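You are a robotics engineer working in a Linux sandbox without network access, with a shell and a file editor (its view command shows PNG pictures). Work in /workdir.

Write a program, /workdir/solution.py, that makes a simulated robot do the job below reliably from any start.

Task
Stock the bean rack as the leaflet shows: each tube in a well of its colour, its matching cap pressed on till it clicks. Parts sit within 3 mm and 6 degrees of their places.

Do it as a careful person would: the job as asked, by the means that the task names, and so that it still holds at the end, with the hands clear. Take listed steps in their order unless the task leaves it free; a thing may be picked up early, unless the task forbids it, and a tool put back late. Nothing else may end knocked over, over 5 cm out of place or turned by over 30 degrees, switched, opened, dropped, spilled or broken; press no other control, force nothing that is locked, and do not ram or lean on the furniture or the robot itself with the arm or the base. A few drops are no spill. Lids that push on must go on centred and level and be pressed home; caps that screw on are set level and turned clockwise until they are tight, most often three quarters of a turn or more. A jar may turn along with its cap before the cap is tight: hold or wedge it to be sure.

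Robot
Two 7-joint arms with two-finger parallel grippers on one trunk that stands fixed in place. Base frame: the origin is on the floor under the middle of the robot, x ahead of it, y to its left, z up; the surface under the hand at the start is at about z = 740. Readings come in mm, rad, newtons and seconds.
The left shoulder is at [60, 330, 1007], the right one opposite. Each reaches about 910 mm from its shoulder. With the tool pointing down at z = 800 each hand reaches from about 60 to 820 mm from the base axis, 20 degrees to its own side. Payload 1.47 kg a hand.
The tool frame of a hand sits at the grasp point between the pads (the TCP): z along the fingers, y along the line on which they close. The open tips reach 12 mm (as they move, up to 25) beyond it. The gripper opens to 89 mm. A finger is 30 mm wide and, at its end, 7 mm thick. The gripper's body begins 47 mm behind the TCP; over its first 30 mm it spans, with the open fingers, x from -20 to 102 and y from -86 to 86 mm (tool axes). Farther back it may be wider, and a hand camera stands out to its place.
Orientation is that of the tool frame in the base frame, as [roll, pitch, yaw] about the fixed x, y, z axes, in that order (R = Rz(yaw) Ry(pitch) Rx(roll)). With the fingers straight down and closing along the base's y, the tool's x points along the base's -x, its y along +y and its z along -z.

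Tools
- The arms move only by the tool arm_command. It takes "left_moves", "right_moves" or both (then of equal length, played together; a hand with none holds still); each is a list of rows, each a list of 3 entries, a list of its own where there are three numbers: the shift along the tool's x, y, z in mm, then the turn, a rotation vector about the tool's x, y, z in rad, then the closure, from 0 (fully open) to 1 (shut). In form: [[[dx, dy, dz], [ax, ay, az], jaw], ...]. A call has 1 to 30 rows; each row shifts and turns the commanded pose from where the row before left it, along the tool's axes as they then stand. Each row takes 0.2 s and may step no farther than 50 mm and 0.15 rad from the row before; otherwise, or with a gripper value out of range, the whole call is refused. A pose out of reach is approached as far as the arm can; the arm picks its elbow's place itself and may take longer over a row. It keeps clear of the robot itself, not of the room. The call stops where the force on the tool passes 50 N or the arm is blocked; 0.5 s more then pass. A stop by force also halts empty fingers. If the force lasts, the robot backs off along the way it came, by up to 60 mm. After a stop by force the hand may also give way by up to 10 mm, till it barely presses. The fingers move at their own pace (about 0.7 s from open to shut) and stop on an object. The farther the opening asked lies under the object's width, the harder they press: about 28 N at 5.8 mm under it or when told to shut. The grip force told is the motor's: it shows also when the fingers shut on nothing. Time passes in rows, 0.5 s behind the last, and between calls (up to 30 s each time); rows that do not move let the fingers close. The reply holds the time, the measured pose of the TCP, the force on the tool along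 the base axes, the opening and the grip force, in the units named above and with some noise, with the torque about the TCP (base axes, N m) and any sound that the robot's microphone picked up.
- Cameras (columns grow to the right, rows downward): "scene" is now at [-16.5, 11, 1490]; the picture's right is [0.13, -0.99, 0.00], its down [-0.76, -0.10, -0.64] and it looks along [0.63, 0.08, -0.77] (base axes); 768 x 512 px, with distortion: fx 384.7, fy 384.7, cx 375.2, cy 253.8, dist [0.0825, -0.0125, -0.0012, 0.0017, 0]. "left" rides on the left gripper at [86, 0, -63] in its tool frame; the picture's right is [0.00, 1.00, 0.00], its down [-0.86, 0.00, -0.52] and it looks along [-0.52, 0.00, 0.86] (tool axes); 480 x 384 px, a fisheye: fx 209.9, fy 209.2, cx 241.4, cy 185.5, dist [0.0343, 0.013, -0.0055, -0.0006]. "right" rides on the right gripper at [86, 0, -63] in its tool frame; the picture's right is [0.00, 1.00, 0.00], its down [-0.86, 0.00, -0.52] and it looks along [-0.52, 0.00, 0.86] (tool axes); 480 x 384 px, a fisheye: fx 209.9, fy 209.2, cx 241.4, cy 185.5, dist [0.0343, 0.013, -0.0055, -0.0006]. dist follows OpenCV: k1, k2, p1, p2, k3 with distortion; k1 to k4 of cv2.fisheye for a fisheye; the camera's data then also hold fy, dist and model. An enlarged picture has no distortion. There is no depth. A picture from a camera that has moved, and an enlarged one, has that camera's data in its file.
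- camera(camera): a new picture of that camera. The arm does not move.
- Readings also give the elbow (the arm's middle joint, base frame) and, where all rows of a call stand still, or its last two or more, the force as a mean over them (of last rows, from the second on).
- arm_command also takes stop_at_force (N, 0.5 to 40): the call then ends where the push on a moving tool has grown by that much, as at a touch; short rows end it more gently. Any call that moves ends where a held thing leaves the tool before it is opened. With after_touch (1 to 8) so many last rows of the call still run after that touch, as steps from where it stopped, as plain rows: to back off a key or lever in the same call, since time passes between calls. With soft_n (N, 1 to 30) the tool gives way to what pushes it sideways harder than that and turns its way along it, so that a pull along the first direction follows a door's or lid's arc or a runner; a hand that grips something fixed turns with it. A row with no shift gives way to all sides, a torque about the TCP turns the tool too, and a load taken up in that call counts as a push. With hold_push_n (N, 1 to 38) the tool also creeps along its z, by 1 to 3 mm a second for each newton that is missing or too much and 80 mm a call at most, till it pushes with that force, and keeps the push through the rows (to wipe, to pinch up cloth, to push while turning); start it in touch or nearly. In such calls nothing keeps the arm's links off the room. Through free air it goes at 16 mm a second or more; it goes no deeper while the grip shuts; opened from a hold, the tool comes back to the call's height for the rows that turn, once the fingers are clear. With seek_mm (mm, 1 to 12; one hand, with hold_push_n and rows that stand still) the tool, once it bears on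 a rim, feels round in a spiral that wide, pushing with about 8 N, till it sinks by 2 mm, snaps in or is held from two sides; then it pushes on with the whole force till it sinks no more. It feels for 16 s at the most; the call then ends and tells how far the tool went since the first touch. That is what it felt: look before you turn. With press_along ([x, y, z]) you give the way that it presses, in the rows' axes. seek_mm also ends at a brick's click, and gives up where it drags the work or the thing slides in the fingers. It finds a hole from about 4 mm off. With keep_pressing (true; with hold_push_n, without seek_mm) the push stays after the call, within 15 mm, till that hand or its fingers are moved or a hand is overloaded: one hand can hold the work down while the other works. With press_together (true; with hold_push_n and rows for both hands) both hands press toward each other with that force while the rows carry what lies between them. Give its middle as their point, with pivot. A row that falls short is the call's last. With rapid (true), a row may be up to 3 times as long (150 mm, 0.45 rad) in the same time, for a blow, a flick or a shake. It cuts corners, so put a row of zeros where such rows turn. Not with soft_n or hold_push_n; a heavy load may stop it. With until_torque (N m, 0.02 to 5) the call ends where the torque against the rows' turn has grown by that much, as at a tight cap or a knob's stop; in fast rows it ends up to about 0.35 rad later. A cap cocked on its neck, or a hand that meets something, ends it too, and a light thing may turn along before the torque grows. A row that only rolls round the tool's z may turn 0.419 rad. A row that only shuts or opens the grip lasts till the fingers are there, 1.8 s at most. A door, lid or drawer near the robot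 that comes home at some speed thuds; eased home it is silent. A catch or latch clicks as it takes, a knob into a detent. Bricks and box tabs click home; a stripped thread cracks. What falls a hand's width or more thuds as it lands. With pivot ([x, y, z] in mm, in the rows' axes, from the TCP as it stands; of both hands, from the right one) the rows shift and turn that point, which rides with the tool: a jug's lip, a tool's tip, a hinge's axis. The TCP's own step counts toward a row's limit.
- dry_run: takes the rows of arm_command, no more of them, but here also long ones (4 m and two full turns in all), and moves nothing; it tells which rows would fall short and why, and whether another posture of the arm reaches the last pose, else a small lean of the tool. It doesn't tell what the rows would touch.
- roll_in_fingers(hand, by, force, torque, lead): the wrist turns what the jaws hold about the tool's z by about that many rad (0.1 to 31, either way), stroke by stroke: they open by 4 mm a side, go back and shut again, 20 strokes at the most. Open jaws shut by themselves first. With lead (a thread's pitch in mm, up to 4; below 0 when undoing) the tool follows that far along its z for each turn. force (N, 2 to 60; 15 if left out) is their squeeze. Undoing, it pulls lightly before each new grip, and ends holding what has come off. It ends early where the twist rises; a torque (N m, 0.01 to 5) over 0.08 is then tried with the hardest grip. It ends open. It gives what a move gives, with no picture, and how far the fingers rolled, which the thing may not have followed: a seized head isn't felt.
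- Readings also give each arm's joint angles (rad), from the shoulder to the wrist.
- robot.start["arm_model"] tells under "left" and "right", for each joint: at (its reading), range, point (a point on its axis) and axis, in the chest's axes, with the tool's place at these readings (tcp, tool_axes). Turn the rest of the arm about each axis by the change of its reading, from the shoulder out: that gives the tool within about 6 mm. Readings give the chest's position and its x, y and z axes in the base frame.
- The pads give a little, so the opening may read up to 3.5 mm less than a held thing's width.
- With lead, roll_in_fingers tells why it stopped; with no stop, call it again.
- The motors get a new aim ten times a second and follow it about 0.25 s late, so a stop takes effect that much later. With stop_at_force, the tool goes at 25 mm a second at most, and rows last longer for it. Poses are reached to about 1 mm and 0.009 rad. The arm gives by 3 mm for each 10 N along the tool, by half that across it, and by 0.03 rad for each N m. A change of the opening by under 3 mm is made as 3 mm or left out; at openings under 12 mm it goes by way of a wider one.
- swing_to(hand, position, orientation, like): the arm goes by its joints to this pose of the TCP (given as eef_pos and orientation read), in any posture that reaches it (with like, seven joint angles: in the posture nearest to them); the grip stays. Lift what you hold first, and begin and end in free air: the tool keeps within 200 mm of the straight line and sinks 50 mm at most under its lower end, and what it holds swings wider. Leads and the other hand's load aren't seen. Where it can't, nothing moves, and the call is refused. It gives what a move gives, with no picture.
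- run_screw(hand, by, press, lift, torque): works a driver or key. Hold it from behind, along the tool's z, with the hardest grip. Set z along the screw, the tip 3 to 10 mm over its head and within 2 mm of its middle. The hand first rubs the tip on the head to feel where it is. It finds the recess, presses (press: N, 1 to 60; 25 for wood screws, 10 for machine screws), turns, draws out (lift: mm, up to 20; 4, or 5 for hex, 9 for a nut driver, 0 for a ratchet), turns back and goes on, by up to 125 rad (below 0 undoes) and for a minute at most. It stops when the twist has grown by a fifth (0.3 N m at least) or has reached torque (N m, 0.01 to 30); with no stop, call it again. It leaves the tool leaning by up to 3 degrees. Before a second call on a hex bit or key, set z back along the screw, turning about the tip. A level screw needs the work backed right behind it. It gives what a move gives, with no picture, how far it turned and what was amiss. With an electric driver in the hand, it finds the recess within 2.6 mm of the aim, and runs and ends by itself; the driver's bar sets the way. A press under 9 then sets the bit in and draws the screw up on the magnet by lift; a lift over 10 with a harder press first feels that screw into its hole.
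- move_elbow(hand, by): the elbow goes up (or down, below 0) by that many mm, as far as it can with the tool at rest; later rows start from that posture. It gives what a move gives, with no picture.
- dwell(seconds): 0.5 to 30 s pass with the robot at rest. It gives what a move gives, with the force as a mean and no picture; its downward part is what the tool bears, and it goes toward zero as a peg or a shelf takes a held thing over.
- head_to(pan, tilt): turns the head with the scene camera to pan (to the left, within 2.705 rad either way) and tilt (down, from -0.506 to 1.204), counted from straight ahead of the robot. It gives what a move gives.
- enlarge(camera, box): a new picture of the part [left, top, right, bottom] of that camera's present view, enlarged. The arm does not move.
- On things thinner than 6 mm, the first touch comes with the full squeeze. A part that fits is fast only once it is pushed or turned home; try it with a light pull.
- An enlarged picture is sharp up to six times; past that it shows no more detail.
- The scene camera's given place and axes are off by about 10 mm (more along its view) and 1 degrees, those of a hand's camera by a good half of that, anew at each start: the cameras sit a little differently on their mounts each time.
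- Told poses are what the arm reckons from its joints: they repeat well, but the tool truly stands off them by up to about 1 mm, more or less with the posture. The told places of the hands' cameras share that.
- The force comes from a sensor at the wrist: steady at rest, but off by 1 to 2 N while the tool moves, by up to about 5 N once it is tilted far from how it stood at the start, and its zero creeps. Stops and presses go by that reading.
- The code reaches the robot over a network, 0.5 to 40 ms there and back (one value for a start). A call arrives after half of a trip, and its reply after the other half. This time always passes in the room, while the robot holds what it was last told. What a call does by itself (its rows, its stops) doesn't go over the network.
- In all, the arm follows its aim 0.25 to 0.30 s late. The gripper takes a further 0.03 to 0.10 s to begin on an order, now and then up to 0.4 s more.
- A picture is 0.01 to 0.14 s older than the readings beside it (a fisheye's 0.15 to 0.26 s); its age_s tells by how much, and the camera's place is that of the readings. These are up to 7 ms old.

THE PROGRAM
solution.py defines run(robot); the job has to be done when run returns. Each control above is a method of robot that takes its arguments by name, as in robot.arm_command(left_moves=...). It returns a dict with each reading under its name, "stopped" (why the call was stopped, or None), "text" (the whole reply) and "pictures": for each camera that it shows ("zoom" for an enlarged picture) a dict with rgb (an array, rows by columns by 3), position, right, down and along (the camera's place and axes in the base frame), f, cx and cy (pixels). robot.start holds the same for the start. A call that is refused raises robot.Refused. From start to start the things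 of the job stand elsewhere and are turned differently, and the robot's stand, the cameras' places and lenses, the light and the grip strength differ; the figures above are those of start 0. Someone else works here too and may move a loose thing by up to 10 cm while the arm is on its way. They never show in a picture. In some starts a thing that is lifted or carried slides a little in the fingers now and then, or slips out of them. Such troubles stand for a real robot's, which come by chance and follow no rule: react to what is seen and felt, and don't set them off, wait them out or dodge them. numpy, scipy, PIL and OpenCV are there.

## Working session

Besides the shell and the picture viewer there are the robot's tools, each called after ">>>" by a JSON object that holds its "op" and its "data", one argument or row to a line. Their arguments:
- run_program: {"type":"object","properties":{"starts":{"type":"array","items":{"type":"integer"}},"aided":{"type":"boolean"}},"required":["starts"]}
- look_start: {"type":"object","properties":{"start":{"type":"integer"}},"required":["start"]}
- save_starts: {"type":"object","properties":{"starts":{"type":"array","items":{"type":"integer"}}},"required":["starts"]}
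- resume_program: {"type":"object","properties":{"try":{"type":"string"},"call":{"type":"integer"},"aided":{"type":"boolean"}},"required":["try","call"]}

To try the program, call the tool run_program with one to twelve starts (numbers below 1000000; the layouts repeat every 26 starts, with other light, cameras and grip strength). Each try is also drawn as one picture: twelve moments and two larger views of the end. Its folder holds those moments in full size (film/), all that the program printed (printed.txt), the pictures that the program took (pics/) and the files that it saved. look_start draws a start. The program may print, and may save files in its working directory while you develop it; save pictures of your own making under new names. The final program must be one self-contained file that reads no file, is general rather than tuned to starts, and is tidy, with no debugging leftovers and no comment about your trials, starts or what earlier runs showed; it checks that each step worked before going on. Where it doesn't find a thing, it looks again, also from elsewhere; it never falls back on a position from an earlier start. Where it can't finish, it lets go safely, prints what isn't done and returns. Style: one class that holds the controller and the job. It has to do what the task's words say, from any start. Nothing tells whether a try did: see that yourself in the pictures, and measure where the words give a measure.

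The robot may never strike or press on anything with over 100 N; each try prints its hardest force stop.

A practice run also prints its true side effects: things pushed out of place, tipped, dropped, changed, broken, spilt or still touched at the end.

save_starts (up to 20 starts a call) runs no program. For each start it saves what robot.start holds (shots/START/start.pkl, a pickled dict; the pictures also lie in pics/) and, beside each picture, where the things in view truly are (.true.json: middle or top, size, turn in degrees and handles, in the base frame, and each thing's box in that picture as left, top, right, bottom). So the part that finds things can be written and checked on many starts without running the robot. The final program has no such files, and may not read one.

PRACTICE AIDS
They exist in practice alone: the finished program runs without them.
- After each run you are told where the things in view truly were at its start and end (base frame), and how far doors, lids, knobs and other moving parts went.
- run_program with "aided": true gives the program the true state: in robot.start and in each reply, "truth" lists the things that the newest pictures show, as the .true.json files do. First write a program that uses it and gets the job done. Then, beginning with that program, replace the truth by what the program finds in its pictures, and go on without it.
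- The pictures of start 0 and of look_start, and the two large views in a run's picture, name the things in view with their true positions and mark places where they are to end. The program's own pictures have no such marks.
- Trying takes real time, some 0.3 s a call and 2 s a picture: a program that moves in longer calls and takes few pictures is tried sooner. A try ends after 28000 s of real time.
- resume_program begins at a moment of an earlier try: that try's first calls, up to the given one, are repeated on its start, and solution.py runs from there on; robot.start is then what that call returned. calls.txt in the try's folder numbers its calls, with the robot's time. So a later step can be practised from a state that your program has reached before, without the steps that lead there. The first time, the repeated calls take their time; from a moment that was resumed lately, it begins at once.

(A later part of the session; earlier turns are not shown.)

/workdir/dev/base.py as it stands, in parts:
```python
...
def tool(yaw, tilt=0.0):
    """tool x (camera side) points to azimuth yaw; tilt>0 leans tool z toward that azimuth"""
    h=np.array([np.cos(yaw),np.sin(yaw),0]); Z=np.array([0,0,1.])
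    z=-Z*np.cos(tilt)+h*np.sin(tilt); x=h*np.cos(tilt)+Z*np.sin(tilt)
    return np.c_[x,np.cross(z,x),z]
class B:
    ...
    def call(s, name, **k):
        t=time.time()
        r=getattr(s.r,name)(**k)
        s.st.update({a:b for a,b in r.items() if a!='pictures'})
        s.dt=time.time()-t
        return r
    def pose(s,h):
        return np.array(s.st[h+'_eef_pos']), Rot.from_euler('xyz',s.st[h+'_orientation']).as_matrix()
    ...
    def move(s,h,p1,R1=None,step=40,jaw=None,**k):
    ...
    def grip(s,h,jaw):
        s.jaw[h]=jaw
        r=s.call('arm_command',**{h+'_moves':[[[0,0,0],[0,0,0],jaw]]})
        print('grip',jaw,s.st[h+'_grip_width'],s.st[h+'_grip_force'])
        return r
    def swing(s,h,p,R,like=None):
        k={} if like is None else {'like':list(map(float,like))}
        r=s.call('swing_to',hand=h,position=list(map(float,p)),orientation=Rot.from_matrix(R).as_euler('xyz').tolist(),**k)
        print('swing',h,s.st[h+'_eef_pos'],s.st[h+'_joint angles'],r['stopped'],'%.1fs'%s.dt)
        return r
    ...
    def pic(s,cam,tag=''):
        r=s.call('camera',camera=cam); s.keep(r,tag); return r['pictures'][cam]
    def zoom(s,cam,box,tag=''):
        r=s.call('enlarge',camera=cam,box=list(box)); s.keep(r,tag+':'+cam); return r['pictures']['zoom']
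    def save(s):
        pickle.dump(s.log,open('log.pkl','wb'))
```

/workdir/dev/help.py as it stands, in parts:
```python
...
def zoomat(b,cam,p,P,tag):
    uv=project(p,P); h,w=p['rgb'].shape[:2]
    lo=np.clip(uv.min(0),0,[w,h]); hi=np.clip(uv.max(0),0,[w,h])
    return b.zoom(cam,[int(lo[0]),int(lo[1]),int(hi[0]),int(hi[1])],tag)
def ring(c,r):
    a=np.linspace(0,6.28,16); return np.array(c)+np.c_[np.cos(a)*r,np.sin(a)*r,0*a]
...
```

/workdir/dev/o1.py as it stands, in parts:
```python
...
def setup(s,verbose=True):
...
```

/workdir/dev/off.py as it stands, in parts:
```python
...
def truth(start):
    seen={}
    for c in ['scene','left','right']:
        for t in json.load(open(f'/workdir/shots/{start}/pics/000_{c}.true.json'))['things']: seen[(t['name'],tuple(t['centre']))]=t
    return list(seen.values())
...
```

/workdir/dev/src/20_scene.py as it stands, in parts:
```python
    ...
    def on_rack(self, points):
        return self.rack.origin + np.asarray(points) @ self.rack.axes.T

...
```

```bash
cd /workdir; cat dev/off.py dev/o1.py dev/mont.py; cat solution.py; ls runs
```

```text
import sys, glob, pickle, json, time; sys.path.insert(0,'/workdir/dev')
src=''.join(open(f).read() for f in sorted(glob.glob('/workdir/dev/src/*.py')))
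exec(compile(src,'src','exec'))
open('/tmp/src.py','w').write(src)
np.set_printoptions(precision=2,suppress=True,linewidth=170)
from mont import mont
def job(start):
    r=Record(start=pickle.load(open(f'/workdir/shots/{start}/start.pkl','rb')),Refused=ValueError)
    return BeanRackStocker(r)
def truth(start):
    seen={}
    for c in ['scene','left','right']:
        for t in json.load(open(f'/workdir/shots/{start}/pics/000_{c}.true.json'))['things']: seen[(t['name'],tuple(t['centre']))]=t
    return list(seen.values())
def undist(p):
    K=np.array([[p['f'],0,p['cx']],[0,p['fy'],p['cy']],[0,0,1]])
    return dict(p,rgb=cv2.undistort(p['rgb'],K,p['dist']))
def show(v): return np.clip(np.nan_to_num(v.rgb),0,255).astype(np.uint8).copy()
def draw(J,v,im,part,col=(0,255,255)):
    for u in J.project(v,J.mark_outline(part,J.mark_middle(part),part.axis,J.eye(v))[0])[::2]:
        if np.abs(u).max()<5000: cv2.circle(im,(int(round(u[0])),int(round(u[1]))),0,col,-1)
    a,b=J.project(v,np.array([part.base,part.base+part.axis*SHAPES[part.kind].height])).clip(-5000,5000).round().astype(int)
    cv2.line(im,tuple(a),tuple(b),col,1); cv2.circle(im,tuple(b),2,col,-1)
from off import *
import pickle
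RUNS={0:'007_start0',3:'007_start3',4:'007_start4',6:'008_start6',7:'007_start7',8:'007_start8',10:'007_start10',12:'007_start12'}
def setup(s,verbose=True):
    J=job(s); L={e['tag']:e for e in pickle.load(open(f'/workdir/runs/{RUNS[s]}/log.pkl','rb'))}
    V={}
    for k in ['scene_right:scene','zone_left_0:left','zone_right_0:right']+list(L):
        if ':' in k and k[:4] not in('grip','fing'): V[k.split(':')[0]]=J.make_view(k.split(':')[1],L[k]['pic'])
    first=[e for e in pickle.load(open(f'/workdir/runs/{RUNS[s]}/log.pkl','rb')) if e['tag']=='scene'][0]
    V['scene']=J.make_view('scene',undist(first['pic']))
    t=time.time(); J.find_rack(V['scene_rack']); o0=J.rack.origin.copy()
    rms=J.calibrate([V[k] for k in V if 'rack' in k])
    J.find_leaflet(V['scene'])
    tr=[t for t in truth(s) if 'rack' in t['name']][0]
    if verbose:
        print(s,o0,J.rack.origin,'%.1f'%np.degrees(np.arctan2(J.rack.axes[1,0],J.rack.axes[0,0])),tr['centre'],tr['yaw'],''.join(J.rack.colours[w][0] for w in RINGED_WELLS),'rms %.2f'%rms,'%.1fs'%(time.time()-t))
        print('   ',[(c,J.mount[c]*[1,1,1,1e3,1e3,1e3]) for c in J.mount]); print('   leaflet',J.leaflet.corners.round().tolist(),J.leaflet.normal)
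    return J,V
if __name__=='__main__':
    for s in RUNS: setup(s)
import sys
from PIL import Image
def mont(files,out='/tmp/m.png',cols=2,scale=1.0):
    ims=[Image.open(f).convert('RGB') if isinstance(f,str) else Image.fromarray(f) for f in files]
    ims=[i.resize((int(i.width*scale),int(i.height*scale)),Image.LANCZOS) if scale!=1 else i for i in ims]
    w=max(i.width for i in ims);h=max(i.height for i in ims)
    M=Image.new('RGB',(w*cols,h*((len(ims)+cols-1)//cols)))
    for k,i in enumerate(ims): M.paste(i,((k%cols)*w,(k//cols)*h))
    M.save(out)
if __name__=='__main__':
    mont(sys.argv[3:],cols=int(sys.argv[1]),scale=float(sys.argv[2]))
import time, pickle
import numpy as np
from scipy.spatial.transform import Rotation as Rot
np.set_printoptions(precision=3, suppress=True, linewidth=150)
def tool(yaw, tilt=0.0):
    """tool x (camera side) points to azimuth yaw; tilt>0 leans tool z toward that azimuth"""
    h=np.array([np.cos(yaw),np.sin(yaw),0]); Z=np.array([0,0,1.])
    z=-Z*np.cos(tilt)+h*np.sin(tilt); x=h*np.cos(tilt)+Z*np.sin(tilt)
    return np.c_[x,np.cross(z,x),z]
class B:
    def __init__(s, robot):
        s.r=robot; s.st=dict(robot.start); s.jaw={'left':0.,'right':0.}; s.log=[]
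    def call(s, name, **k):
        t=time.time()
        r=getattr(s.r,name)(**k)
        s.st.update({a:b for a,b in r.items() if a!='pictures'})
        s.dt=time.time()-t
        return r
    def pose(s,h):
        return np.array(s.st[h+'_eef_pos']), Rot.from_euler('xyz',s.st[h+'_orientation']).as_matrix()
    def rows(s,h,p1,R1,step=40,rstep=0.14,jaw=None):
        p0,R0=s.pose(h)
        w=Rot.from_matrix(R0.T@R1).as_rotvec()
        n=int(max(1,np.ceil(np.linalg.norm(p1-p0)/step),np.ceil(np.linalg.norm(w)/rstep)))
        out=[];R=R0
        if jaw is not None: s.jaw[h]=jaw
        for i in range(n):
            out.append([(R.T@(p1-p0)/n).tolist(),(w/n).tolist(),s.jaw[h]])
            R=R@Rot.from_rotvec(w/n).as_matrix()
        return out
    def move(s,h,p1,R1=None,step=40,jaw=None,**k):
        p1=np.array(p1,float)
        if R1 is None: R1=s.pose(h)[1]
        rows=s.rows(h,p1,R1,step,jaw=jaw)
        for i in range(0,len(rows),30):
            r=s.call('arm_command',**{h+'_moves':rows[i:i+30]},**k)
            if r['stopped']: break
        p,R=s.pose(h)
        print('move',h,p1,'err',p-p1,Rot.from_matrix(R@R1.T).as_rotvec(),r['stopped'],'%.1fs'%s.dt,'F',s.st[h+'_ft_force'],'w',s.st[h+'_grip_width'],list(r.get('pictures',{})))
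        return r
    def grip(s,h,jaw):
        s.jaw[h]=jaw
        r=s.call('arm_command',**{h+'_moves':[[[0,0,0],[0,0,0],jaw]]})
        print('grip',jaw,s.st[h+'_grip_width'],s.st[h+'_grip_force'])
        return r
    def swing(s,h,p,R,like=None):
        k={} if like is None else {'like':list(map(float,like))}
        r=s.call('swing_to',hand=h,position=list(map(float,p)),orientation=Rot.from_matrix(R).as_euler('xyz').tolist(),**k)
        print('swing',h,s.st[h+'_eef_pos'],s.st[h+'_joint angles'],r['stopped'],'%.1fs'%s.dt)
        return r
    def keep(s,r,tag=''):
        for c,p in r['pictures'].items():
            s.log.append(dict(tag=tag,cam=c,pic=p,st={a:b for a,b in s.st.items() if a not in('pictures','arm_model','text')}))
    def pic(s,cam,tag=''):
        r=s.call('camera',camera=cam); s.keep(r,tag); return r['pictures'][cam]
    def zoom(s,cam,box,tag=''):
        r=s.call('enlarge',camera=cam,box=list(box)); s.keep(r,tag+':'+cam); return r['pictures']['zoom']
    def save(s):
        pickle.dump(s.log,open('log.pkl','wb'))
def project(p,P):
    R=np.c_[p['right'],p['down'],p['along']]; X=(np.atleast_2d(P)-p['position'])@R
    import cv2
    x=X[:,:2]/X[:,2:]
    K=np.array([[p['f'],0,p['cx']],[0,p.get('fy',p['f']),p['cy']],[0,0,1]])
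    if p.get('model')=='fisheye': return cv2.fisheye.distortPoints(x[None],K,np.array(p['dist']))[0]
    return cv2.projectPoints(X,np.zeros(3),np.zeros(3),K,np.array(p.get('dist',np.zeros(5))))[0][:,0]
def zoomat(b,cam,p,P,tag):
    uv=project(p,P); h,w=p['rgb'].shape[:2]
    lo=np.clip(uv.min(0),0,[w,h]); hi=np.clip(uv.max(0),0,[w,h])
    return b.zoom(cam,[int(lo[0]),int(lo[1]),int(hi[0]),int(hi[1])],tag)
def ring(c,r):
    a=np.linspace(0,6.28,16); return np.array(c)+np.c_[np.cos(a)*r,np.sin(a)*r,0*a]
def gocam(b,h,cam,yaw,tilt):
    R=tool(yaw,tilt); p=np.array(cam)-R@np.array([86,0,-63.])
    rows=b.rows(h,p,R,50)
    rows+= [[[0,0,0],[0,0,0],b.jaw[h]]]*2
    for i in range(0,len(rows),30):
        r=b.call('arm_command',**{h+'_moves':rows[i:i+30]})
    print(h,p,'err',b.pose(h)[0]-p,r['stopped'],b.st[h+'_joint angles'],'%.1f'%b.dt)
import sys
def lookpose(cam,target,yaw,up=16):
    R0=tool(yaw); d0=R0@np.array([-np.sin(np.radians(up)),0,np.cos(np.radians(up))])
    d=np.array(target,float)-cam; d/=np.linalg.norm(d)
    w=np.cross(d0,d); w=w/np.linalg.norm(w)*np.arccos(d0@d)
    R=Rot.from_rotvec(w).as_matrix()@R0
    return np.array(cam)-R@np.array([86,0,-63.]),R
def go(b,h,p,R):
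    rows=b.rows(h,p,R,50)+[[[0,0,0],[0,0,0],b.jaw[h]]]*2
    for i in range(0,len(rows),30):
        r=b.call('arm_command',**{h+'_moves':rows[i:i+30]})
    print(h,p,'err',b.pose(h)[0]-p,r['stopped'],b.st[h+'_joint angles'],'%.1f'%b.dt)
def zoom2(b,h,P,tag,scene=None):
    import cv2
    p=dict(b.r.start['pictures'][h]) if scene is None else scene
    if scene is None:
        t,R=b.pose(h); p['position']=t+R@np.array([86,0,-63.]); p['right']=R[:,1]; p['down']=R@np.array([-.857,0,-.515]); p['along']=R@np.array([-.515,0,.857])
    Rc=np.c_[p['right'],p['down'],p['along']]; X=(P-p['position'])@Rc; x=X[:,:2]/X[:,2:]
    lo,hi=np.clip(x.min(0),-1.2,1.2),np.clip(x.max(0),-1.2,1.2); g=np.stack(np.meshgrid(*np.linspace(lo,hi,9).T),-1)
    uv=project(p,np.c_[g.reshape(-1,2),np.ones(81)]@Rc.T+p['position']).reshape(9,9,2)
    H,W=p['rgb'].shape[:2]
    box=np.clip([uv[:,0,0].max(),uv[0,:,1].max(),uv[:,-1,0].min(),uv[-1,:,1].min()],0,[W,H,W,H])
    return b.zoom(h,[float(a) for a in box],tag)
def run(robot):
    sys.stdout=open('out.txt','w',buffering=1)
    b=B(robot)
    T={}
    for t in robot.start['truth']: T.setdefault(t['name'],[]).append(t['centre'])
    rack=np.array(T['tube rack'][0])
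    park={'left':([330,520,1030],0.6),'right':([330,-520,1030],-0.6)}
    for h in park:
        b.swing(h,park[h][0],tool(park[h][1]),like=[-0.6,-0.5,0,2.3,0,1.3,0])
    b.call('dwell',seconds=0.5)
    p=b.pic('scene','scene')
    zones={'left':np.mean(T['bean tube'],0),'right':np.mean(T['tube cap'],0)}
    for k in zones: zones[k][2]=775
    zoom2(b,'scene',ring(rack,170),'scene_rack',p)
    zoom2(b,'scene',ring(zones['left'],300),'scene_left',p)
    zoom2(b,'scene',ring(zones['right'],280),'scene_right',p)
    for h,s in (('left',1),('right',-1)):
        z=zones[h]
        for i,(dx,dy) in enumerate([(-60,250),(-110,-230)]):
            cam=np.array([min(z[0]+dx,620),z[1]+dy*s,1100])
            yaw=np.arctan2(cam[1]-330*s,cam[0]-60)*0.7
            go(b,h,*lookpose(cam,z,yaw))
            zoom2(b,h,ring(z,240 if h=='left' else 220),f'zone_{h}_{i}')
        az=np.arctan2(rack[1]-330*s,rack[0]-60)
        for i,(dyaw,off) in enumerate([(1.2*s,(-60,130,290)),(0,(-130,0,190)),(-1.2*s,(-90,-110,260)),(0,(-60,140,340))]):
            cam=rack+np.array(off)*[1,s,1]
            go(b,h,*lookpose(cam,rack,az+dyaw))
            zoom2(b,h,ring(rack,125),f'rack_{h}_{i}')
        go(b,h,np.array(park[h][0]),tool(park[h][1]))
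    b.save()
    ray=np.array([450,0,950.])-robot.start['pictures']['scene']['position']; ray[1]=0; ray/=np.linalg.norm(ray)
    z=np.array([0,-1.,0])
    for k,x in enumerate([-ray,np.cross(-ray,z)*np.sign(np.cross(-ray,z)[2])]):
        R=np.c_[x,np.cross(z,x),z]
        b.move('left',[450,-20,950],R)
        for j in (0,0.6):
            b.grip('left',j); b.call('dwell',seconds=.5)
            sp=b.pic('scene')
            if j==0: zoom2(b,'scene',np.array([[450+a,y,950-a] for a in (-90,90) for y in (-60,370)]),f'grip{k}_{j}',sp)
            zoom2(b,'scene',np.array([[450+a,y,950-a] for a in (-45,45) for y in (-55,130)]),f'fing{k}_{j}',sp)
    b.save()
002_start1
003_start0
004_start0
005_start0
005_start6
006_start0
006_start6
007_start0
007_start10
007_start12
007_start3
007_start4
007_start6
007_start7
007_start8
008_start6
```

View /workdir/start0/pics/000_scene.png

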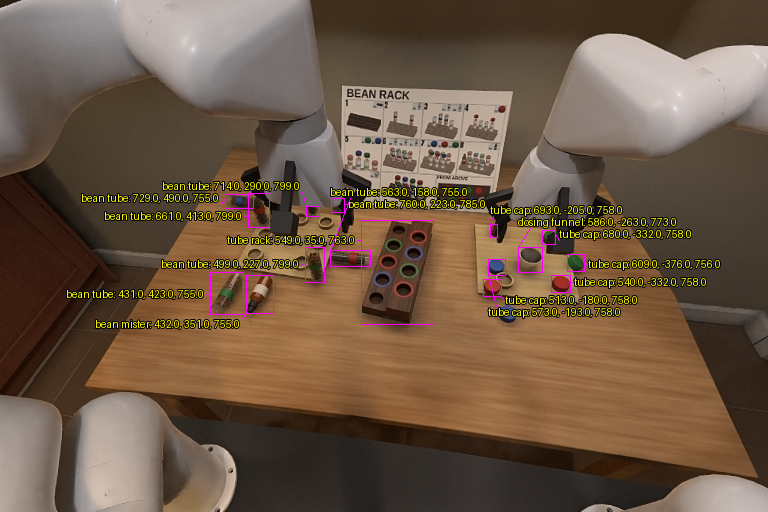

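```bash
cd /workdir/dev; python3 -c "
from off import *
for s in (0,1):
    for t in truth(s): print(s,{k:v for k,v in t.items() if k!='box'})
"; cat geo.py | head -60; cat ../runs/007_start0/printed.txt | head -20; ls ../runs/007_start0
```

```text
0 {'name': 'tube rack', 'centre': [549.0, 35.0, 763.0], 'size': [276.0, 112.0, 46.0], 'yaw': 172.0, 'tilt': 0, 'foot_top_z': [740.0, 786.0]}
0 {'name': 'bean tube', 'centre': [760.0, 223.0, 785.0], 'size': [30.0, 30.0, 98.0], 'yaw': -68.0, 'tilt': 44, 'foot_top_z': [735.0, 835.0]}
0 {'name': 'bean tube', 'centre': [729.0, 490.0, 755.0], 'size': [30.0, 30.0, 98.0], 'yaw': -5.0, 'tilt': 90, 'foot_top_z': [737.0, 772.0]}
0 {'name': 'bean tube', 'centre': [499.0, 227.0, 799.0], 'size': [30.0, 30.0, 98.0], 'yaw': -24.0, 'tilt': 0, 'foot_top_z': [750.0, 848.0]}
0 {'name': 'bean tube', 'centre': [661.0, 413.0, 799.0], 'size': [30.0, 30.0, 98.0], 'yaw': -13.0, 'tilt': 0, 'foot_top_z': [750.0, 848.0]}
0 {'name': 'bean tube', 'centre': [431.0, 423.0, 755.0], 'size': [30.0, 30.0, 98.0], 'yaw': -96.0, 'tilt': 90, 'foot_top_z': [735.0, 775.0]}
0 {'name': 'bean tube', 'centre': [563.0, 158.0, 755.0], 'size': [30.0, 30.0, 98.0], 'yaw': -2.0, 'tilt': 90, 'foot_top_z': [734.0, 776.0]}
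0 {'name': 'bean tube', 'centre': [714.0, 290.0, 799.0], 'size': [30.0, 30.0, 98.0], 'yaw': -14.0, 'tilt': 0, 'foot_top_z': [750.0, 848.0]}
0 {'name': 'dosing funnel', 'centre': [586.0, -263.0, 773.0], 'size': [50.0, 50.0, 46.0], 'yaw': -23.0, 'tilt': 0, 'foot_top_z': [750.0, 796.0]}
0 {'name': 'bean mister', 'centre': [432.0, 351.0, 755.0], 'size': [30.0, 30.0, 92.0], 'yaw': 84.0, 'tilt': 90, 'foot_top_z': [735.0, 775.0]}
0 {'name': 'tube cap', 'centre': [513.0, -180.0, 758.0], 'size': [36.0, 36.0, 17.0], 'yaw': -159.0, 'tilt': 0, 'foot_top_z': [750.0, 767.0]}
0 {'name': 'tube cap', 'centre': [573.0, -193.0, 758.0], 'size': [36.0, 36.0, 17.0], 'yaw': 180.0, 'tilt': 0, 'foot_top_z': [750.0, 767.0]}
0 {'name': 'tube cap', 'centre': [609.0, -376.0, 756.0], 'size': [36.0, 36.0, 17.0], 'yaw': 96.0, 'tilt': 30, 'foot_top_z': [739.0, 773.0]}
0 {'name': 'tube cap', 'centre': [540.0, -332.0, 758.0], 'size': [36.0, 36.0, 17.0], 'yaw': -90.0, 'tilt': 0, 'foot_top_z': [750.0, 767.0]}
0 {'name': 'tube cap', 'centre': [680.0, -332.0, 758.0], 'size': [36.0, 36.0, 17.0], 'yaw': -90.0, 'tilt': 0, 'foot_top_z': [750.0, 767.0]}
0 {'name': 'tube cap', 'centre': [693.0, -205.0, 758.0], 'size': [36.0, 36.0, 17.0], 'yaw': 88.0, 'tilt': 0, 'foot_top_z': [750.0, 767.0]}
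1 {'name': 'tube rack', 'centre': [599.0, 146.0, 763.0], 'size': [276.0, 112.0, 46.0], 'yaw': 3.0, 'tilt': 0, 'foot_top_z': [740.0, 786.0]}
1 {'name': 'bean tube', 'centre': [631.0, 453.0, 799.0], 'size': [30.0, 30.0, 98.0], 'yaw': -91.0, 'tilt': 0, 'foot_top_z': [750.0, 848.0]}
1 {'name': 'bean tube', 'centre': [677.0, 500.0, 799.0], 'size': [30.0, 30.0, 98.0], 'yaw': 166.0, 'tilt': 0, 'foot_top_z': [750.0, 848.0]}
1 {'name': 'bean tube', 'centre': [462.0, 552.0, 755.0], 'size': [30.0, 30.0, 98.0], 'yaw': -94.0, 'tilt': 90, 'foot_top_z': [737.0, 772.0]}
1 {'name': 'bean tube', 'centre': [724.0, 348.0, 799.0], 'size': [30.0, 30.0, 98.0], 'yaw': 154.0, 'tilt': 0, 'foot_top_z': [750.0, 848.0]}
1 {'name': 'bean tube', 'centre': [602.0, 505.0, 799.0], 'size': [30.0, 30.0, 98.0], 'yaw': 129.0, 'tilt': 0, 'foot_top_z': [750.0, 848.0]}
1 {'name': 'bean tube', 'centre': [722.0, 628.0, 755.0], 'size': [30.0, 30.0, 98.0], 'yaw': 180.0, 'tilt': 90, 'foot_top_z': [736.0, 774.0]}
1 {'name': 'bean tube', 'centre': [543.0, 283.0, 755.0], 'size': [30.0, 30.0, 98.0], 'yaw': 176.0, 'tilt': 90, 'foot_top_z': [738.0, 772.0]}
1 {'name': 'dosing funnel', 'centre': [442.0, -110.0, 763.0], 'size': [50.0, 50.0, 46.0], 'yaw': 116.0, 'tilt': 0, 'foot_top_z': [740.0, 786.0]}
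1 {'name': 'bean mister', 'centre': [531.0, 433.0, 796.0], 'size': [30.0, 30.0, 92.0], 'yaw': 86.0, 'tilt': 0, 'foot_top_z': [750.0, 842.0]}
1 {'name': 'tube cap', 'centre': [647.0, -102.0, 758.0], 'size': [36.0, 36.0, 17.0], 'yaw': -11.0, 'tilt': 0, 'foot_top_z': [750.0, 767.0]}
1 {'name': 'tube cap', 'centre': [620.0, -217.0, 758.0], 'size': [36.0, 36.0, 17.0], 'yaw': -55.0, 'tilt': 0, 'foot_top_z': [750.0, 767.0]}
1 {'name': 'tube cap', 'centre': [548.0, -23.0, 758.0], 'size': [36.0, 36.0, 17.0], 'yaw': 172.0, 'tilt': 0, 'foot_top_z': [750.0, 767.0]}
1 {'name': 'tube cap', 'centre': [546.0, -227.0, 756.0], 'size': [36.0, 36.0, 17.0], 'yaw': 43.0, 'tilt': 28, 'foot_top_z': [736.0, 775.0]}
1 {'name': 'tube cap', 'centre': [716.0, -222.0, 754.0], 'size': [36.0, 36.0, 17.0], 'yaw': -132.0, 'tilt': 22, 'foot_top_z': [738.0, 770.0]}
1 {'name': 'tube cap', 'centre': [664.0, -41.0, 758.0], 'size': [36.0, 36.0, 17.0], 'yaw': -5.0, 'tilt': 0, 'foot_top_z': [750.0, 767.0]}
import pickle, numpy as np, cv2, sys
from scipy.spatial.transform import Rotation as Rot
from scipy.optimize import least_squares
from scipy.ndimage import map_coordinates
np.set_printoptions(precision=2,suppress=True,linewidth=160)
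def scores(rgb):
    r,g,b=np.moveaxis(rgb.astype(np.float32),2,0)
    return dict(red=(r-g-np.abs(g-b))/(r+20)-0.38, green=(g-np.maximum(r,b))/(g+20)-0.06, blue=(b-np.maximum(r,g))/(b+20)-0.12)
def cam(e,m):
    p=e['pic']; R=np.c_[p['right'],p['down'],p['along']]
    return p['position']+R@m[:3], R@Rot.from_rotvec(m[3:6]/1000).as_matrix(), p['f']*(1+m[6]/1000)
def proj(e,m,P):
    c,R,f=cam(e,m); X=(P-c)@R
    return X[...,:2]/X[...,2:]*f+[e['pic']['cx'],e['pic']['cy']]
def samp(im,uv): return map_coordinates(im,[uv[...,1],uv[...,0]],order=1,cval=np.nan)
COL='red blue green red green red blue'.split()
def model(g,pose,n=48):
    pitch,yu,yl,zu,zl,ro,ri=g
    W=[(pitch*(i-1.5),yu,zu) for i in range(4)]+[(pitch*(i-1),yl,zl) for i in range(3)]
    a=np.arange(n)*2*np.pi/n; D=np.c_[np.cos(a),np.sin(a),0*a]
    R=Rot.from_euler('z',pose[2]/100).as_matrix(); t=np.r_[pose[:2],740]
    P=np.array([[w+r*D for r in (ro,ri)] for w in np.array(W)])
    N=np.array([[D,-D]]*7)
    return P@R.T+t, N@R.T
def fit(run,truth,free_geo=True,g=np.array([52,27,-27,46,32,21,17.])):
    L=[e for e in pickle.load(open(f'runs/{run}/log.pkl','rb')) if e['cam']=='zoom' and 'rack' in e['tag']]
    for e in L: e['c']=e['tag'].split(':')[1]; e['s']=scores(e['pic']['rgb'])
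    cams=['left','right','scene']
    x=np.r_[truth[0],truth[1],np.radians(truth[2])*100,g,np.zeros(21)]
    def M(x,e): i=10+7*cams.index(e['c']); return x[i:i+7]
    # coarse: per-view image shift
    sh={}
    for k,e in enumerate(L):
        P,N=model(x[3:10],x[:3]); uv=proj(e,M(x,e),P.mean(1)); best=None
        S={c:cv2.GaussianBlur((e['s'][c]>0).astype(np.float32),(0,0),2) for c in e['s']}
        gr=np.stack(np.meshgrid(np.arange(-50,51,2),np.arange(-50,51,2)),-1).reshape(-1,2)
        sc=sum(np.nan_to_num(samp(S[COL[i]],uv[i][None]+gr[:,None])).sum(1) for i in range(7))
        sh[k]=gr[sc.argmax()]
    for it,rng in enumerate([8,6,4,3,2,2]):
        obs=[]
        for k,e in enumerate(L):
            P,N=model(x[3:10],x[:3]); uv=proj(e,M(x,e),P); n=proj(e,M(x,e),P+N*.1)-uv
            t=np.roll(uv,-1,2)-np.roll(uv,1,2); nn=np.stack([t[...,1],-t[...,0]],-1); nn/=np.linalg.norm(nn,axis=-1,keepdims=True); nn*=np.sign((nn*n).sum(-1))[...,None]
            if it==0: uv=uv+sh[k]
            d=np.arange(-rng-1,rng+1.01,.25)
            pr=np.array([samp(e['s'][COL[i]],uv[i][...,None,:]+nn[i][...,None,:]*d[:,None]) for i in range(7)])
            gd=np.nan_to_num(pr[...,:-8]-pr[...,8:]); j=gd.argmax(-1); ok=(gd.max(-1)>0.12)&(j>0)&(j<gd.shape[-1]-1)
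            w=np.clip(gd-0.6*gd.max(-1,keepdims=True),0,None)*(np.abs(np.arange(gd.shape[-1])-j[...,None])<8)
            off=(w*d[4:-4]).sum(-1)/(w.sum(-1)+1e-9)
            obs.append((ok,uv+nn*off[...,None],nn))
        def res(x,split=False):
            P,N=model(x[3:10],x[:3])
            r=[((proj(e,M(x,e),P)-o[1])*o[2]).sum(-1)[o[0]] for e,o in zip(L,obs)]
            if split: return r
            pri=x[10:]/np.tile([5,5,5,10,10,10,3],3)
            return np.concatenate(r+[pri*3,(x[3:10]-g)*(0 if free_geo else 1e2),[(x[4]+x[5])*100,(x[6]-46)*100]])
        x=least_squares(res,x,loss='soft_l1',f_scale=1).x
    print(run,'pose',x[:2],np.degrees(x[2]/100),'geo',x[3:10]); print(x[10:].reshape(3,7))
    print('rms',[round(float(np.median(np.abs(r))),2) for r in res(x,True)],[len(r) for r in res(x,True)])
    return x
calls.txt
film
film.png
log.pkl
out.txt
pics
printed.txt
solution.py
```

```bash
cd /workdir/dev; python3 -c "
from o1 import *
J,V=setup(0)
print(J.on_rack(WELLS))
"; cat base.py | head -5; cat help.py | head
```

```text
0 [552.88  26.21 739.99] [548.61  34.47 740.  ] 171.7 [549.0, 35.0, 763.0] 172.0 rbgrgrb rms 0.47 0.8s
    [('scene', array([  1.78,  -3.21, -13.54,  -5.39, -12.02,   7.6 ])), ('left', array([ 5.46, -1.61, -2.58,  8.8 , -0.58, -7.47])), ('right', array([-1.56, -0.62, 10.83,  0.75,  8.68,  0.85]))]
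   leaflet [[770.0, 225.0, 742.0], [774.0, -201.0, 742.0], [922.0, 227.0, 1005.0], [927.0, -199.0, 1007.0]] [-0.87 -0.01  0.5 ]
[[624.71  -4.94 786.  ]
 [571.28   2.86 786.  ]
 [517.84  10.67 786.  ]
 [464.41  18.48 786.  ]
 [659.52  46.57 768.  ]
 [606.09  54.37 768.  ]
 [552.66  62.18 768.  ]
 [499.22  69.99 768.  ]
 [445.79  77.79 768.  ]]
import time, pickle
import numpy as np
from scipy.spatial.transform import Rotation as Rot
np.set_printoptions(precision=3, suppress=True, linewidth=150)
def tool(yaw, tilt=0.0):
def project(p,P):
    R=np.c_[p['right'],p['down'],p['along']]; X=(np.atleast_2d(P)-p['position'])@R
    import cv2
    x=X[:,:2]/X[:,2:]
    K=np.array([[p['f'],0,p['cx']],[0,p.get('fy',p['f']),p['cy']],[0,0,1]])
    if p.get('model')=='fisheye': return cv2.fisheye.distortPoints(x[None],K,np.array(p['dist']))[0]
    return cv2.projectPoints(X,np.zeros(3),np.zeros(3),K,np.array(p.get('dist',np.zeros(5))))[0][:,0]
def zoomat(b,cam,p,P,tag):
    uv=project(p,P); h,w=p['rgb'].shape[:2]
    lo=np.clip(uv.min(0),0,[w,h]); hi=np.clip(uv.max(0),0,[w,h])
```

```bash
cd /workdir; cp solution.py dev/collect4.py; cat dev/base.py dev/help.py > dev/exp_base.py; cat >> dev/exp_base.py <<'EOF'
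import sys
def brief(b,h,r,tag=''):
    print(tag,'p',b.pose(h)[0],'F',b.st[h+'_ft_force'],'T',b.st[h+'_ft_torque'],'w',b.st[h+'_grip_width'],b.st[h+'_grip_force'],'| stop',r['stopped'],'|',[l for l in r['text'].split('\n') if not l.startswith(('left_','right_','chest','head','t:','truth'))])
def tr(b,name,near):
    r=b.call('camera',camera='scene')
    c=[t for t in r['truth'] if name in t['name']]
    t=min(c,key=lambda t:np.linalg.norm(np.array(t['centre'])-near))
    print('   truth',t['centre'],t['tilt'],t['foot_top_z'])
def rel(b,h,d,n=1,**k):
    R=b.pose(h)[1]
    return b.call('arm_command',**{h+'_moves':[[(R.T@np.array(d,float)/n).tolist(),[0,0,0],b.jaw[h]]]*n},**k)
def handzoom(b,h,tag):
    return b.zoom(h,[140,90,340,290],tag)
EOF
cat dev/exp_base.py > solution.py; cat >> solution.py <<'EOF'
def run(robot):
    sys.stdout=open('out.txt','w',buffering=1)
    b=B(robot)
    park={'left':([330,520,1030],0.6),'right':([330,-520,1030],-0.6)}
    for h in park:
        b.swing(h,park[h][0],tool(park[h][1]),like=[-0.6,-0.5,0,2.3,0,1.3,0])
    h='left'; R=tool(-0.14)
    b.grip(h,0.4)
    b.move(h,[499,227,950],R); handzoom(b,h,'hover')
    b.move(h,[499,227,838],R,stop_at_force=8)
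    r=b.grip(h,1); brief(b,h,r); handzoom(b,h,'grip')
    b.move(h,[499,227,970],R); handzoom(b,h,'lift')
    W=np.array([464.41,18.48])
    b.move(h,[*W,970],R)
    b.move(h,[*W,885],R); r=b.call('dwell',seconds=.5); brief(b,h,r); handzoom(b,h,'above'); tr(b,'bean tube',[*W,850])
    r=rel(b,h,[0,0,-70],14,stop_at_force=6); brief(b,h,r,'down'); tr(b,'bean tube',[*W,850])
    r=rel(b,h,[0,0,4],1); brief(b,h,r,'up')
    for d in ([1,0,0],[-1,0,0],[0,1,0],[0,-1,0]):
        p=b.pose(h)[0]
        r=rel(b,h,np.array(d)*6,12,stop_at_force=2); brief(b,h,r,'side')
        b.move(h,p,R)
    r=rel(b,h,[0,0,-8],4,stop_at_force=4); brief(b,h,r,'down')
    b.grip(h,0.5); tr(b,'bean tube',[*W,850])
    b.move(h,[*W,970],R); handzoom(b,h,'after')
    b.move(h,park[h][0],tool(.6))
    h='right'; R=tool(0.0)
    b.grip(h,0.4)
    b.move(h,[513,-180,880],R); handzoom(b,h,'hover')
    b.move(h,[513,-180,779],R,stop_at_force=8)
    r=b.grip(h,1); brief(b,h,r); handzoom(b,h,'grip')
    b.move(h,[513,-180,930],R); handzoom(b,h,'lift')
    b.move(h,[*W,930],R); b.move(h,[*W,900],R); handzoom(b,h,'above')
    r=rel(b,h,[0,0,-40],20,stop_at_force=3); brief(b,h,r,'down'); tr(b,'cap',[*W,850])
    for f in (6,12,20,28,36):
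        r=b.call('arm_command',right_moves=[[[0,0,0],[0,0,0],1]]*8,hold_push_n=f); brief(b,h,r,f'push{f}'); tr(b,'cap',[*W,850])
    handzoom(b,h,'pressed')
    b.grip(h,0.4); b.move(h,[*W,950],R); tr(b,'cap',[*W,850]); handzoom(b,h,'after')
    b.move(h,park[h][0],tool(-.6))
    p=b.pic('scene'); zoomat(b,'scene',p,np.vstack([ring([*W,740],50),ring([*W,880],50)]),'end')
    b.save()
EOF
```

```text
(no output)
```

>>> {"op": "run_program", "data": {
  "starts": [0],
  "aided": true
}}

```text
start 0: the program ran to its end; ended at 82 s after 63 calls; force stops 0; side effects: none; picture: runs/009_start0/film.png
truly, at the start (base frame, mm): tube rack middle [549.0, 35.0, 763.0], turned 172.0 degrees; bean tube middle [760.0, 223.0, 785.0], turned -68.0 degrees; bean tube middle [729.0, 490.0, 755.0], turned -5.0 degrees; bean tube middle [499.0, 227.0, 799.0], turned -24.0 degrees; bean tube middle [661.0, 413.0, 799.0], turned -13.0 degrees; bean tube middle [431.0, 423.0, 755.0], turned -96.0 degrees; bean tube middle [563.0, 158.0, 755.0], turned -2.0 degrees; bean tube middle [714.0, 290.0, 799.0], turned -14.0 degrees; dosing funnel middle [586.0, -263.0, 773.0], turned -23.0 degrees; bean mister middle [432.0, 351.0, 755.0], turned 84.0 degrees; tube cap middle [513.0, -180.0, 758.0], turned -159.0 degrees; tube cap middle [573.0, -193.0, 758.0], turned 180.0 degrees; tube cap middle [609.0, -376.0, 756.0], turned 96.0 degrees; tube cap middle [540.0, -332.0, 758.0], turned -90.0 degrees; tube cap middle [680.0, -332.0, 758.0], turned -90.0 degrees; tube cap middle [693.0, -205.0, 758.0], turned 88.0 degrees
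truly, at the end (base frame, mm): tube rack middle [549.0, 35.0, 763.0], turned 172.0 degrees; bean tube middle [760.0, 223.0, 785.0], turned -68.0 degrees; bean tube middle [729.0, 490.0, 755.0], turned -5.0 degrees; bean tube middle [464.0, 19.0, 817.0], turned -27.0 degrees; bean tube middle [661.0, 413.0, 799.0], turned -13.0 degrees; bean tube middle [431.0, 423.0, 755.0], turned -96.0 degrees; bean tube middle [563.0, 158.0, 755.0], turned -2.0 degrees; bean tube middle [714.0, 290.0, 799.0], turned -14.0 degrees; dosing funnel middle [588.0, -258.0, 773.0], turned -25.0 degrees; bean mister middle [432.0, 351.0, 755.0], turned 84.0 degrees; tube cap middle [464.0, 19.0, 862.0], turned -166.0 degrees; tube cap middle [577.0, -187.0, 758.0], turned 178.0 degrees; tube cap middle [610.0, -377.0, 755.0], turned 95.0 degrees; tube cap middle [540.0, -325.0, 758.0], turned -91.0 degrees; tube cap middle [680.0, -329.0, 758.0], turned -91.0 degrees; tube cap middle [696.0, -203.0, 758.0], turned 87.0 degrees
```

```bash
cd /workdir; cut -c1-330 runs/009_start0/out.txt; ls runs/009_start0/pics; python3 dev/mont.py 4 0.7 runs/009_start0/pics/*zoom*.png
```

```text
swing left [329.8, 520.0, 1030.0] [-0.62, -0.515, 0.007, 2.34, 0.002, 1.309, -0.016] None 2.3s
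swing right [330.0, -520.1, 1029.7] [-0.581, -0.506, -0.026, 2.334, -0.012, 1.318, -0.003] None 2.3s
grip 0.4 52.8 0.1
move left [499. 227. 950.] err [ 0.1  2.  -2.4] [0.006 0.003 0.004] None 1.9s F [0.0, -0.1, -0.1] w 52.8 []
move left [499. 227. 838.] err [ 0.6 -1.1  1.1] [-0.001  0.002  0.004] None 3.1s F [-0.1, -0.1, -0.1] w 52.8 []
grip 1 29.5 26.9
 p [499.6 225.9 839.1] F [0.0, -0.2, 0.0] T [0.03, 0.01, 0.01] w 29.5 26.9 | stop None | ["left joints allow a turn about the tool's z of: [3.84, -2.967]"]
move left [499. 227. 970.] err [-1.   0.2  0.2] [-0.001  0.002  0.   ] None 1.5s F [0.0, -0.2, -0.6] w 29.5 []
move left [464.41  18.48 970.  ] err [ 0.09 -0.88 -1.3 ] [ 0.001 -0.005  0.   ] None 1.9s F [0.0, -0.2, -0.7] w 29.5 []
move left [464.41  18.48 885.  ] err [-0.51  0.42 -0.4 ] [ 0.004 -0.001  0.   ] None 1.2s F [0.1, -0.2, -0.5] w 29.5 []
 p [464.1  19.1 885.1] F [-0.2, -0.1, -0.5] T [0.02, -0.01, 0.01] w 29.5 28.0 | stop None | []
   truth [463.0, 20.0, 845.0] 1 [796.0, 894.0]
down p [465.3  18.8 857.2] F [0.3, -0.7, 0.3] T [-0.01, 0.0, 0.0] w 29.5 27.4 | stop stopped in row 8 (left hand): the force on the tool changed by as much as was asked; the commanded pose now lies on the row's line, as far along as the tool got | ["left joints allow a turn about the tool's z of: [4.189, -2.443]", "stopped in ro
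   truth [464.0, 19.0, 817.0] 1 [768.0, 866.0]
up p [464.6  18.7 860.8] F [0.7, -1.3, -1.1] T [-0.08, -0.05, 0.01] w 29.5 28.2 | stop None | ["left joints allow a turn about the tool's z of: [4.189, -2.443]"]
side p [465.7  18.8 860.7] F [-0.9, -0.5, -0.5] T [0.01, 0.07, 0.0] w 29.5 27.4 | stop stopped in row 6 (left hand): the force on the tool changed by as much as was asked; the commanded pose now lies on the row's line, as far along as the tool got | ["left joints allow a turn about the tool's z of: [4.189, -2.443]", "stopped in 
move left [464.6  18.7 860.8] err [0.4 0.3 0.7] [-0.001 -0.005 -0.   ] None 0.9s F [1.0, -1.7, -0.8] w 29.5 []
side p [464.   18.5 861.2] F [0.5, -0.4, -0.3] T [0.0, -0.06, 0.0] w 29.5 28.2 | stop stopped in row 5 (left hand): the force on the tool changed by as much as was asked; the commanded pose now lies on the row's line, as far along as the tool got | ["left joints allow a turn about the tool's z of: [4.189, -2.443]", "stopped in r
move left [465.   19.  861.5] err [ 0.1  0.1 -0.2] [-0.006  0.008 -0.007] None 1.2s F [0.6, -1.6, -0.3] w 29.5 []
side p [465.1  19.3 861.3] F [0.3, -1.7, -0.2] T [-0.14, -0.03, 0.01] w 29.5 28.4 | stop stopped in row 5 (left hand): the force on the tool changed by as much as was asked; the commanded pose now lies on the row's line, as far along as the tool got | ["left joints allow a turn about the tool's z of: [4.189, -2.443]", "stopped i
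move left [465.1  19.1 861.3] err [ 0.4 -0.4 -0.2] [0.005 0.001 0.002] None 0.9s F [-0.1, -2.2, -0.5] w 29.5 []
side p [465.3  17.  861.5] F [0.0, 0.9, -0.3] T [0.07, -0.01, 0.0] w 29.5 27.8 | stop stopped in row 9 (left hand): the force on the tool changed by as much as was asked; the commanded pose now lies on the row's line, as far along as the tool got | ["left joints allow a turn about the tool's z of: [4.189, -2.443]", "stopped in r
move left [465.5  18.7 861.1] err [-0.5 -0.4 -0.1] [-0.004 -0.002  0.002] None 0.9s F [-0.2, 0.0, -0.2] w 29.5 []
down p [465.3  18.4 857. ] F [0.0, 0.0, 0.1] T [0.04, 0.02, 0.01] w 29.5 28.0 | stop stopped in row 4 (left hand): the force on the tool changed by as much as was asked; the commanded pose now lies on the row's line, as far along as the tool got | ["left joints allow a turn about the tool's z of: [4.189, -2.443]", "stopped in ro
grip 0.5 44.4 0.1
   truth [464.0, 19.0, 817.0] 0 [768.0, 866.0]
move left [464.41  18.48 970.  ] err [0.29 0.22 0.9 ] [-0.001  0.002  0.002] None 0.8s F [-0.1, -0.4, 0.0] w 44.4 []
move left [ 330.  520. 1030.] err [ 2.4  0.2 -1.1] [ 0.003 -0.002 -0.008] None 2.4s F [-0.1, -0.1, 0.0] w 44.4 []
grip 0.4 52.8 0.1
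move right [ 513. -180.  880.] err [ 0.1 -1.4  0.2] [-0.    -0.004 -0.   ] None 2.0s F [-0.1, 0.1, -0.3] w 52.8 []
move right [ 513. -180.  779.] err [-0.5  0.8  2.5] [-0.006  0.004 -0.002] None 4.9s F [-2.4, -0.5, 5.5] w 53.2 []
grip 1 36.0 28.1
 p [ 514.6 -178.9  783.9] F [-1.2, -0.7, 9.2] T [-0.24, -0.04, -0.04] w 36.0 28.1 | stop None | ["right joints allow a turn about the tool's z of: [3.491, -4.014]"]
move right [ 513. -180.  930.] err [-1.2 -0.9 -4.9] [ 0.007  0.011 -0.   ] None 4.4s F [0.1, 0.4, -0.3] w 36.0 []
move right [464.41  18.48 930.  ] err [ 1.19 -0.98 -0.3 ] [ 0.002 -0.003 -0.004] None 2.2s F [0.3, 0.1, -0.4] w 36.0 []
move right [464.41  18.48 900.  ] err [-0.31  1.02  0.7 ] [ 0.004 -0.005 -0.002] None 1.1s F [0.3, 0.3, -0.3] w 36.0 []
down p [464.5  18.9 888.3] F [0.0, -0.2, 0.6] T [-0.02, 0.01, 0.0] w 36.0 28.0 | stop stopped in row 8 (right hand): the force on the tool changed by as much as was asked; the commanded pose now lies on the row's line, as far along as the tool got | ["right joints allow a turn about the tool's z of: [2.269, -4.363]", "stopped in
   truth [465.0, 20.0, 863.0] 1 [854.0, 872.0]
push6 p [464.7  19.3 888.1] F [-0.7, -1.4, 6.7] T [-0.13, 0.04, 0.0] w 36.0 27.4 | stop None | ["right joints allow a turn about the tool's z of: [2.269, -4.363]"]
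   truth [465.0, 20.0, 863.0] 1 [854.0, 872.0]
push12 p [465.4  19.8 887.8] F [-1.2, -1.9, 12.5] T [-0.14, -0.01, -0.01] w 36.0 28.1 | stop None | ["right joints allow a turn about the tool's z of: [2.269, -4.363]"]
   truth [466.0, 20.0, 863.0] 1 [854.0, 872.0]
push20 p [466.5  21.2 887.2] F [-1.9, -2.2, 19.8] T [-0.12, 0.04, -0.02] w 36.0 27.3 | stop None | ["right joints allow a turn about the tool's z of: [2.269, -4.363]"]
   truth [467.0, 22.0, 863.0] 2 [853.0, 872.0]
push28 p [467.4  21.3 878.6] F [-2.8, -6.0, 27.3] T [-0.4, 0.12, 0.05] w 35.1 26.1 | stop None | ["right joints allow a turn about the tool's z of: [2.269, -4.363]", 'heard: snap']
   truth [467.0, 22.0, 862.0] 2 [852.0, 871.0]
push36 p [468.5  20.9 869.5] F [-2.3, -6.0, 28.5] T [-0.37, 0.05, 0.03] w 35.1 26.6 | stop None | ["right joints allow a turn about the tool's z of: [2.269, -4.363]"]
   truth [468.0, 21.0, 862.0] 2 [852.0, 871.0]
grip 0.4 52.8 0.1
move right [464.41  18.48 950.  ] err [ -2.71  -2.28 -19.2 ] [0.002 0.019 0.005] None 0.7s F [0.0, 0.2, -0.4] w 52.8 []
   truth [464.0, 19.0, 862.0] 0 [853.0, 870.0]
move right [ 330. -520. 1030.] err [-0.5  1.1 -0.9] [0.004 0.002 0.001] None 2.7s F [0.1, 0.1, -0.2] w 53.2 []
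000_left.json
000_left.png
000_right.json
000_right.png
000_scene.json
000_scene.png
006_zoom.json
006_zoom.png
010_zoom.json
010_zoom.png
012_zoom.json
012_zoom.png
017_zoom.json
017_zoom.png
018_scene.json
018_scene.png
020_scene.json
020_scene.png
034_scene.json
034_scene.png
036_zoom.json
036_zoom.png
041_zoom.json
041_zoom.png
045_zoom.json
045_zoom.png
047_zoom.json
047_zoom.png
051_zoom.json
051_zoom.png
053_scene.json
053_scene.png
055_scene.json
055_scene.png
057_scene.json
057_scene.png
059_scene.json
059_scene.png
061_scene.json
061_scene.png
063_scene.json
063_scene.png
064_zoom.json
064_zoom.png
067_scene.json
067_scene.png
068_zoom.json
068_zoom.png
070_scene.json
070_scene.png
071_zoom.json
071_zoom.png
```

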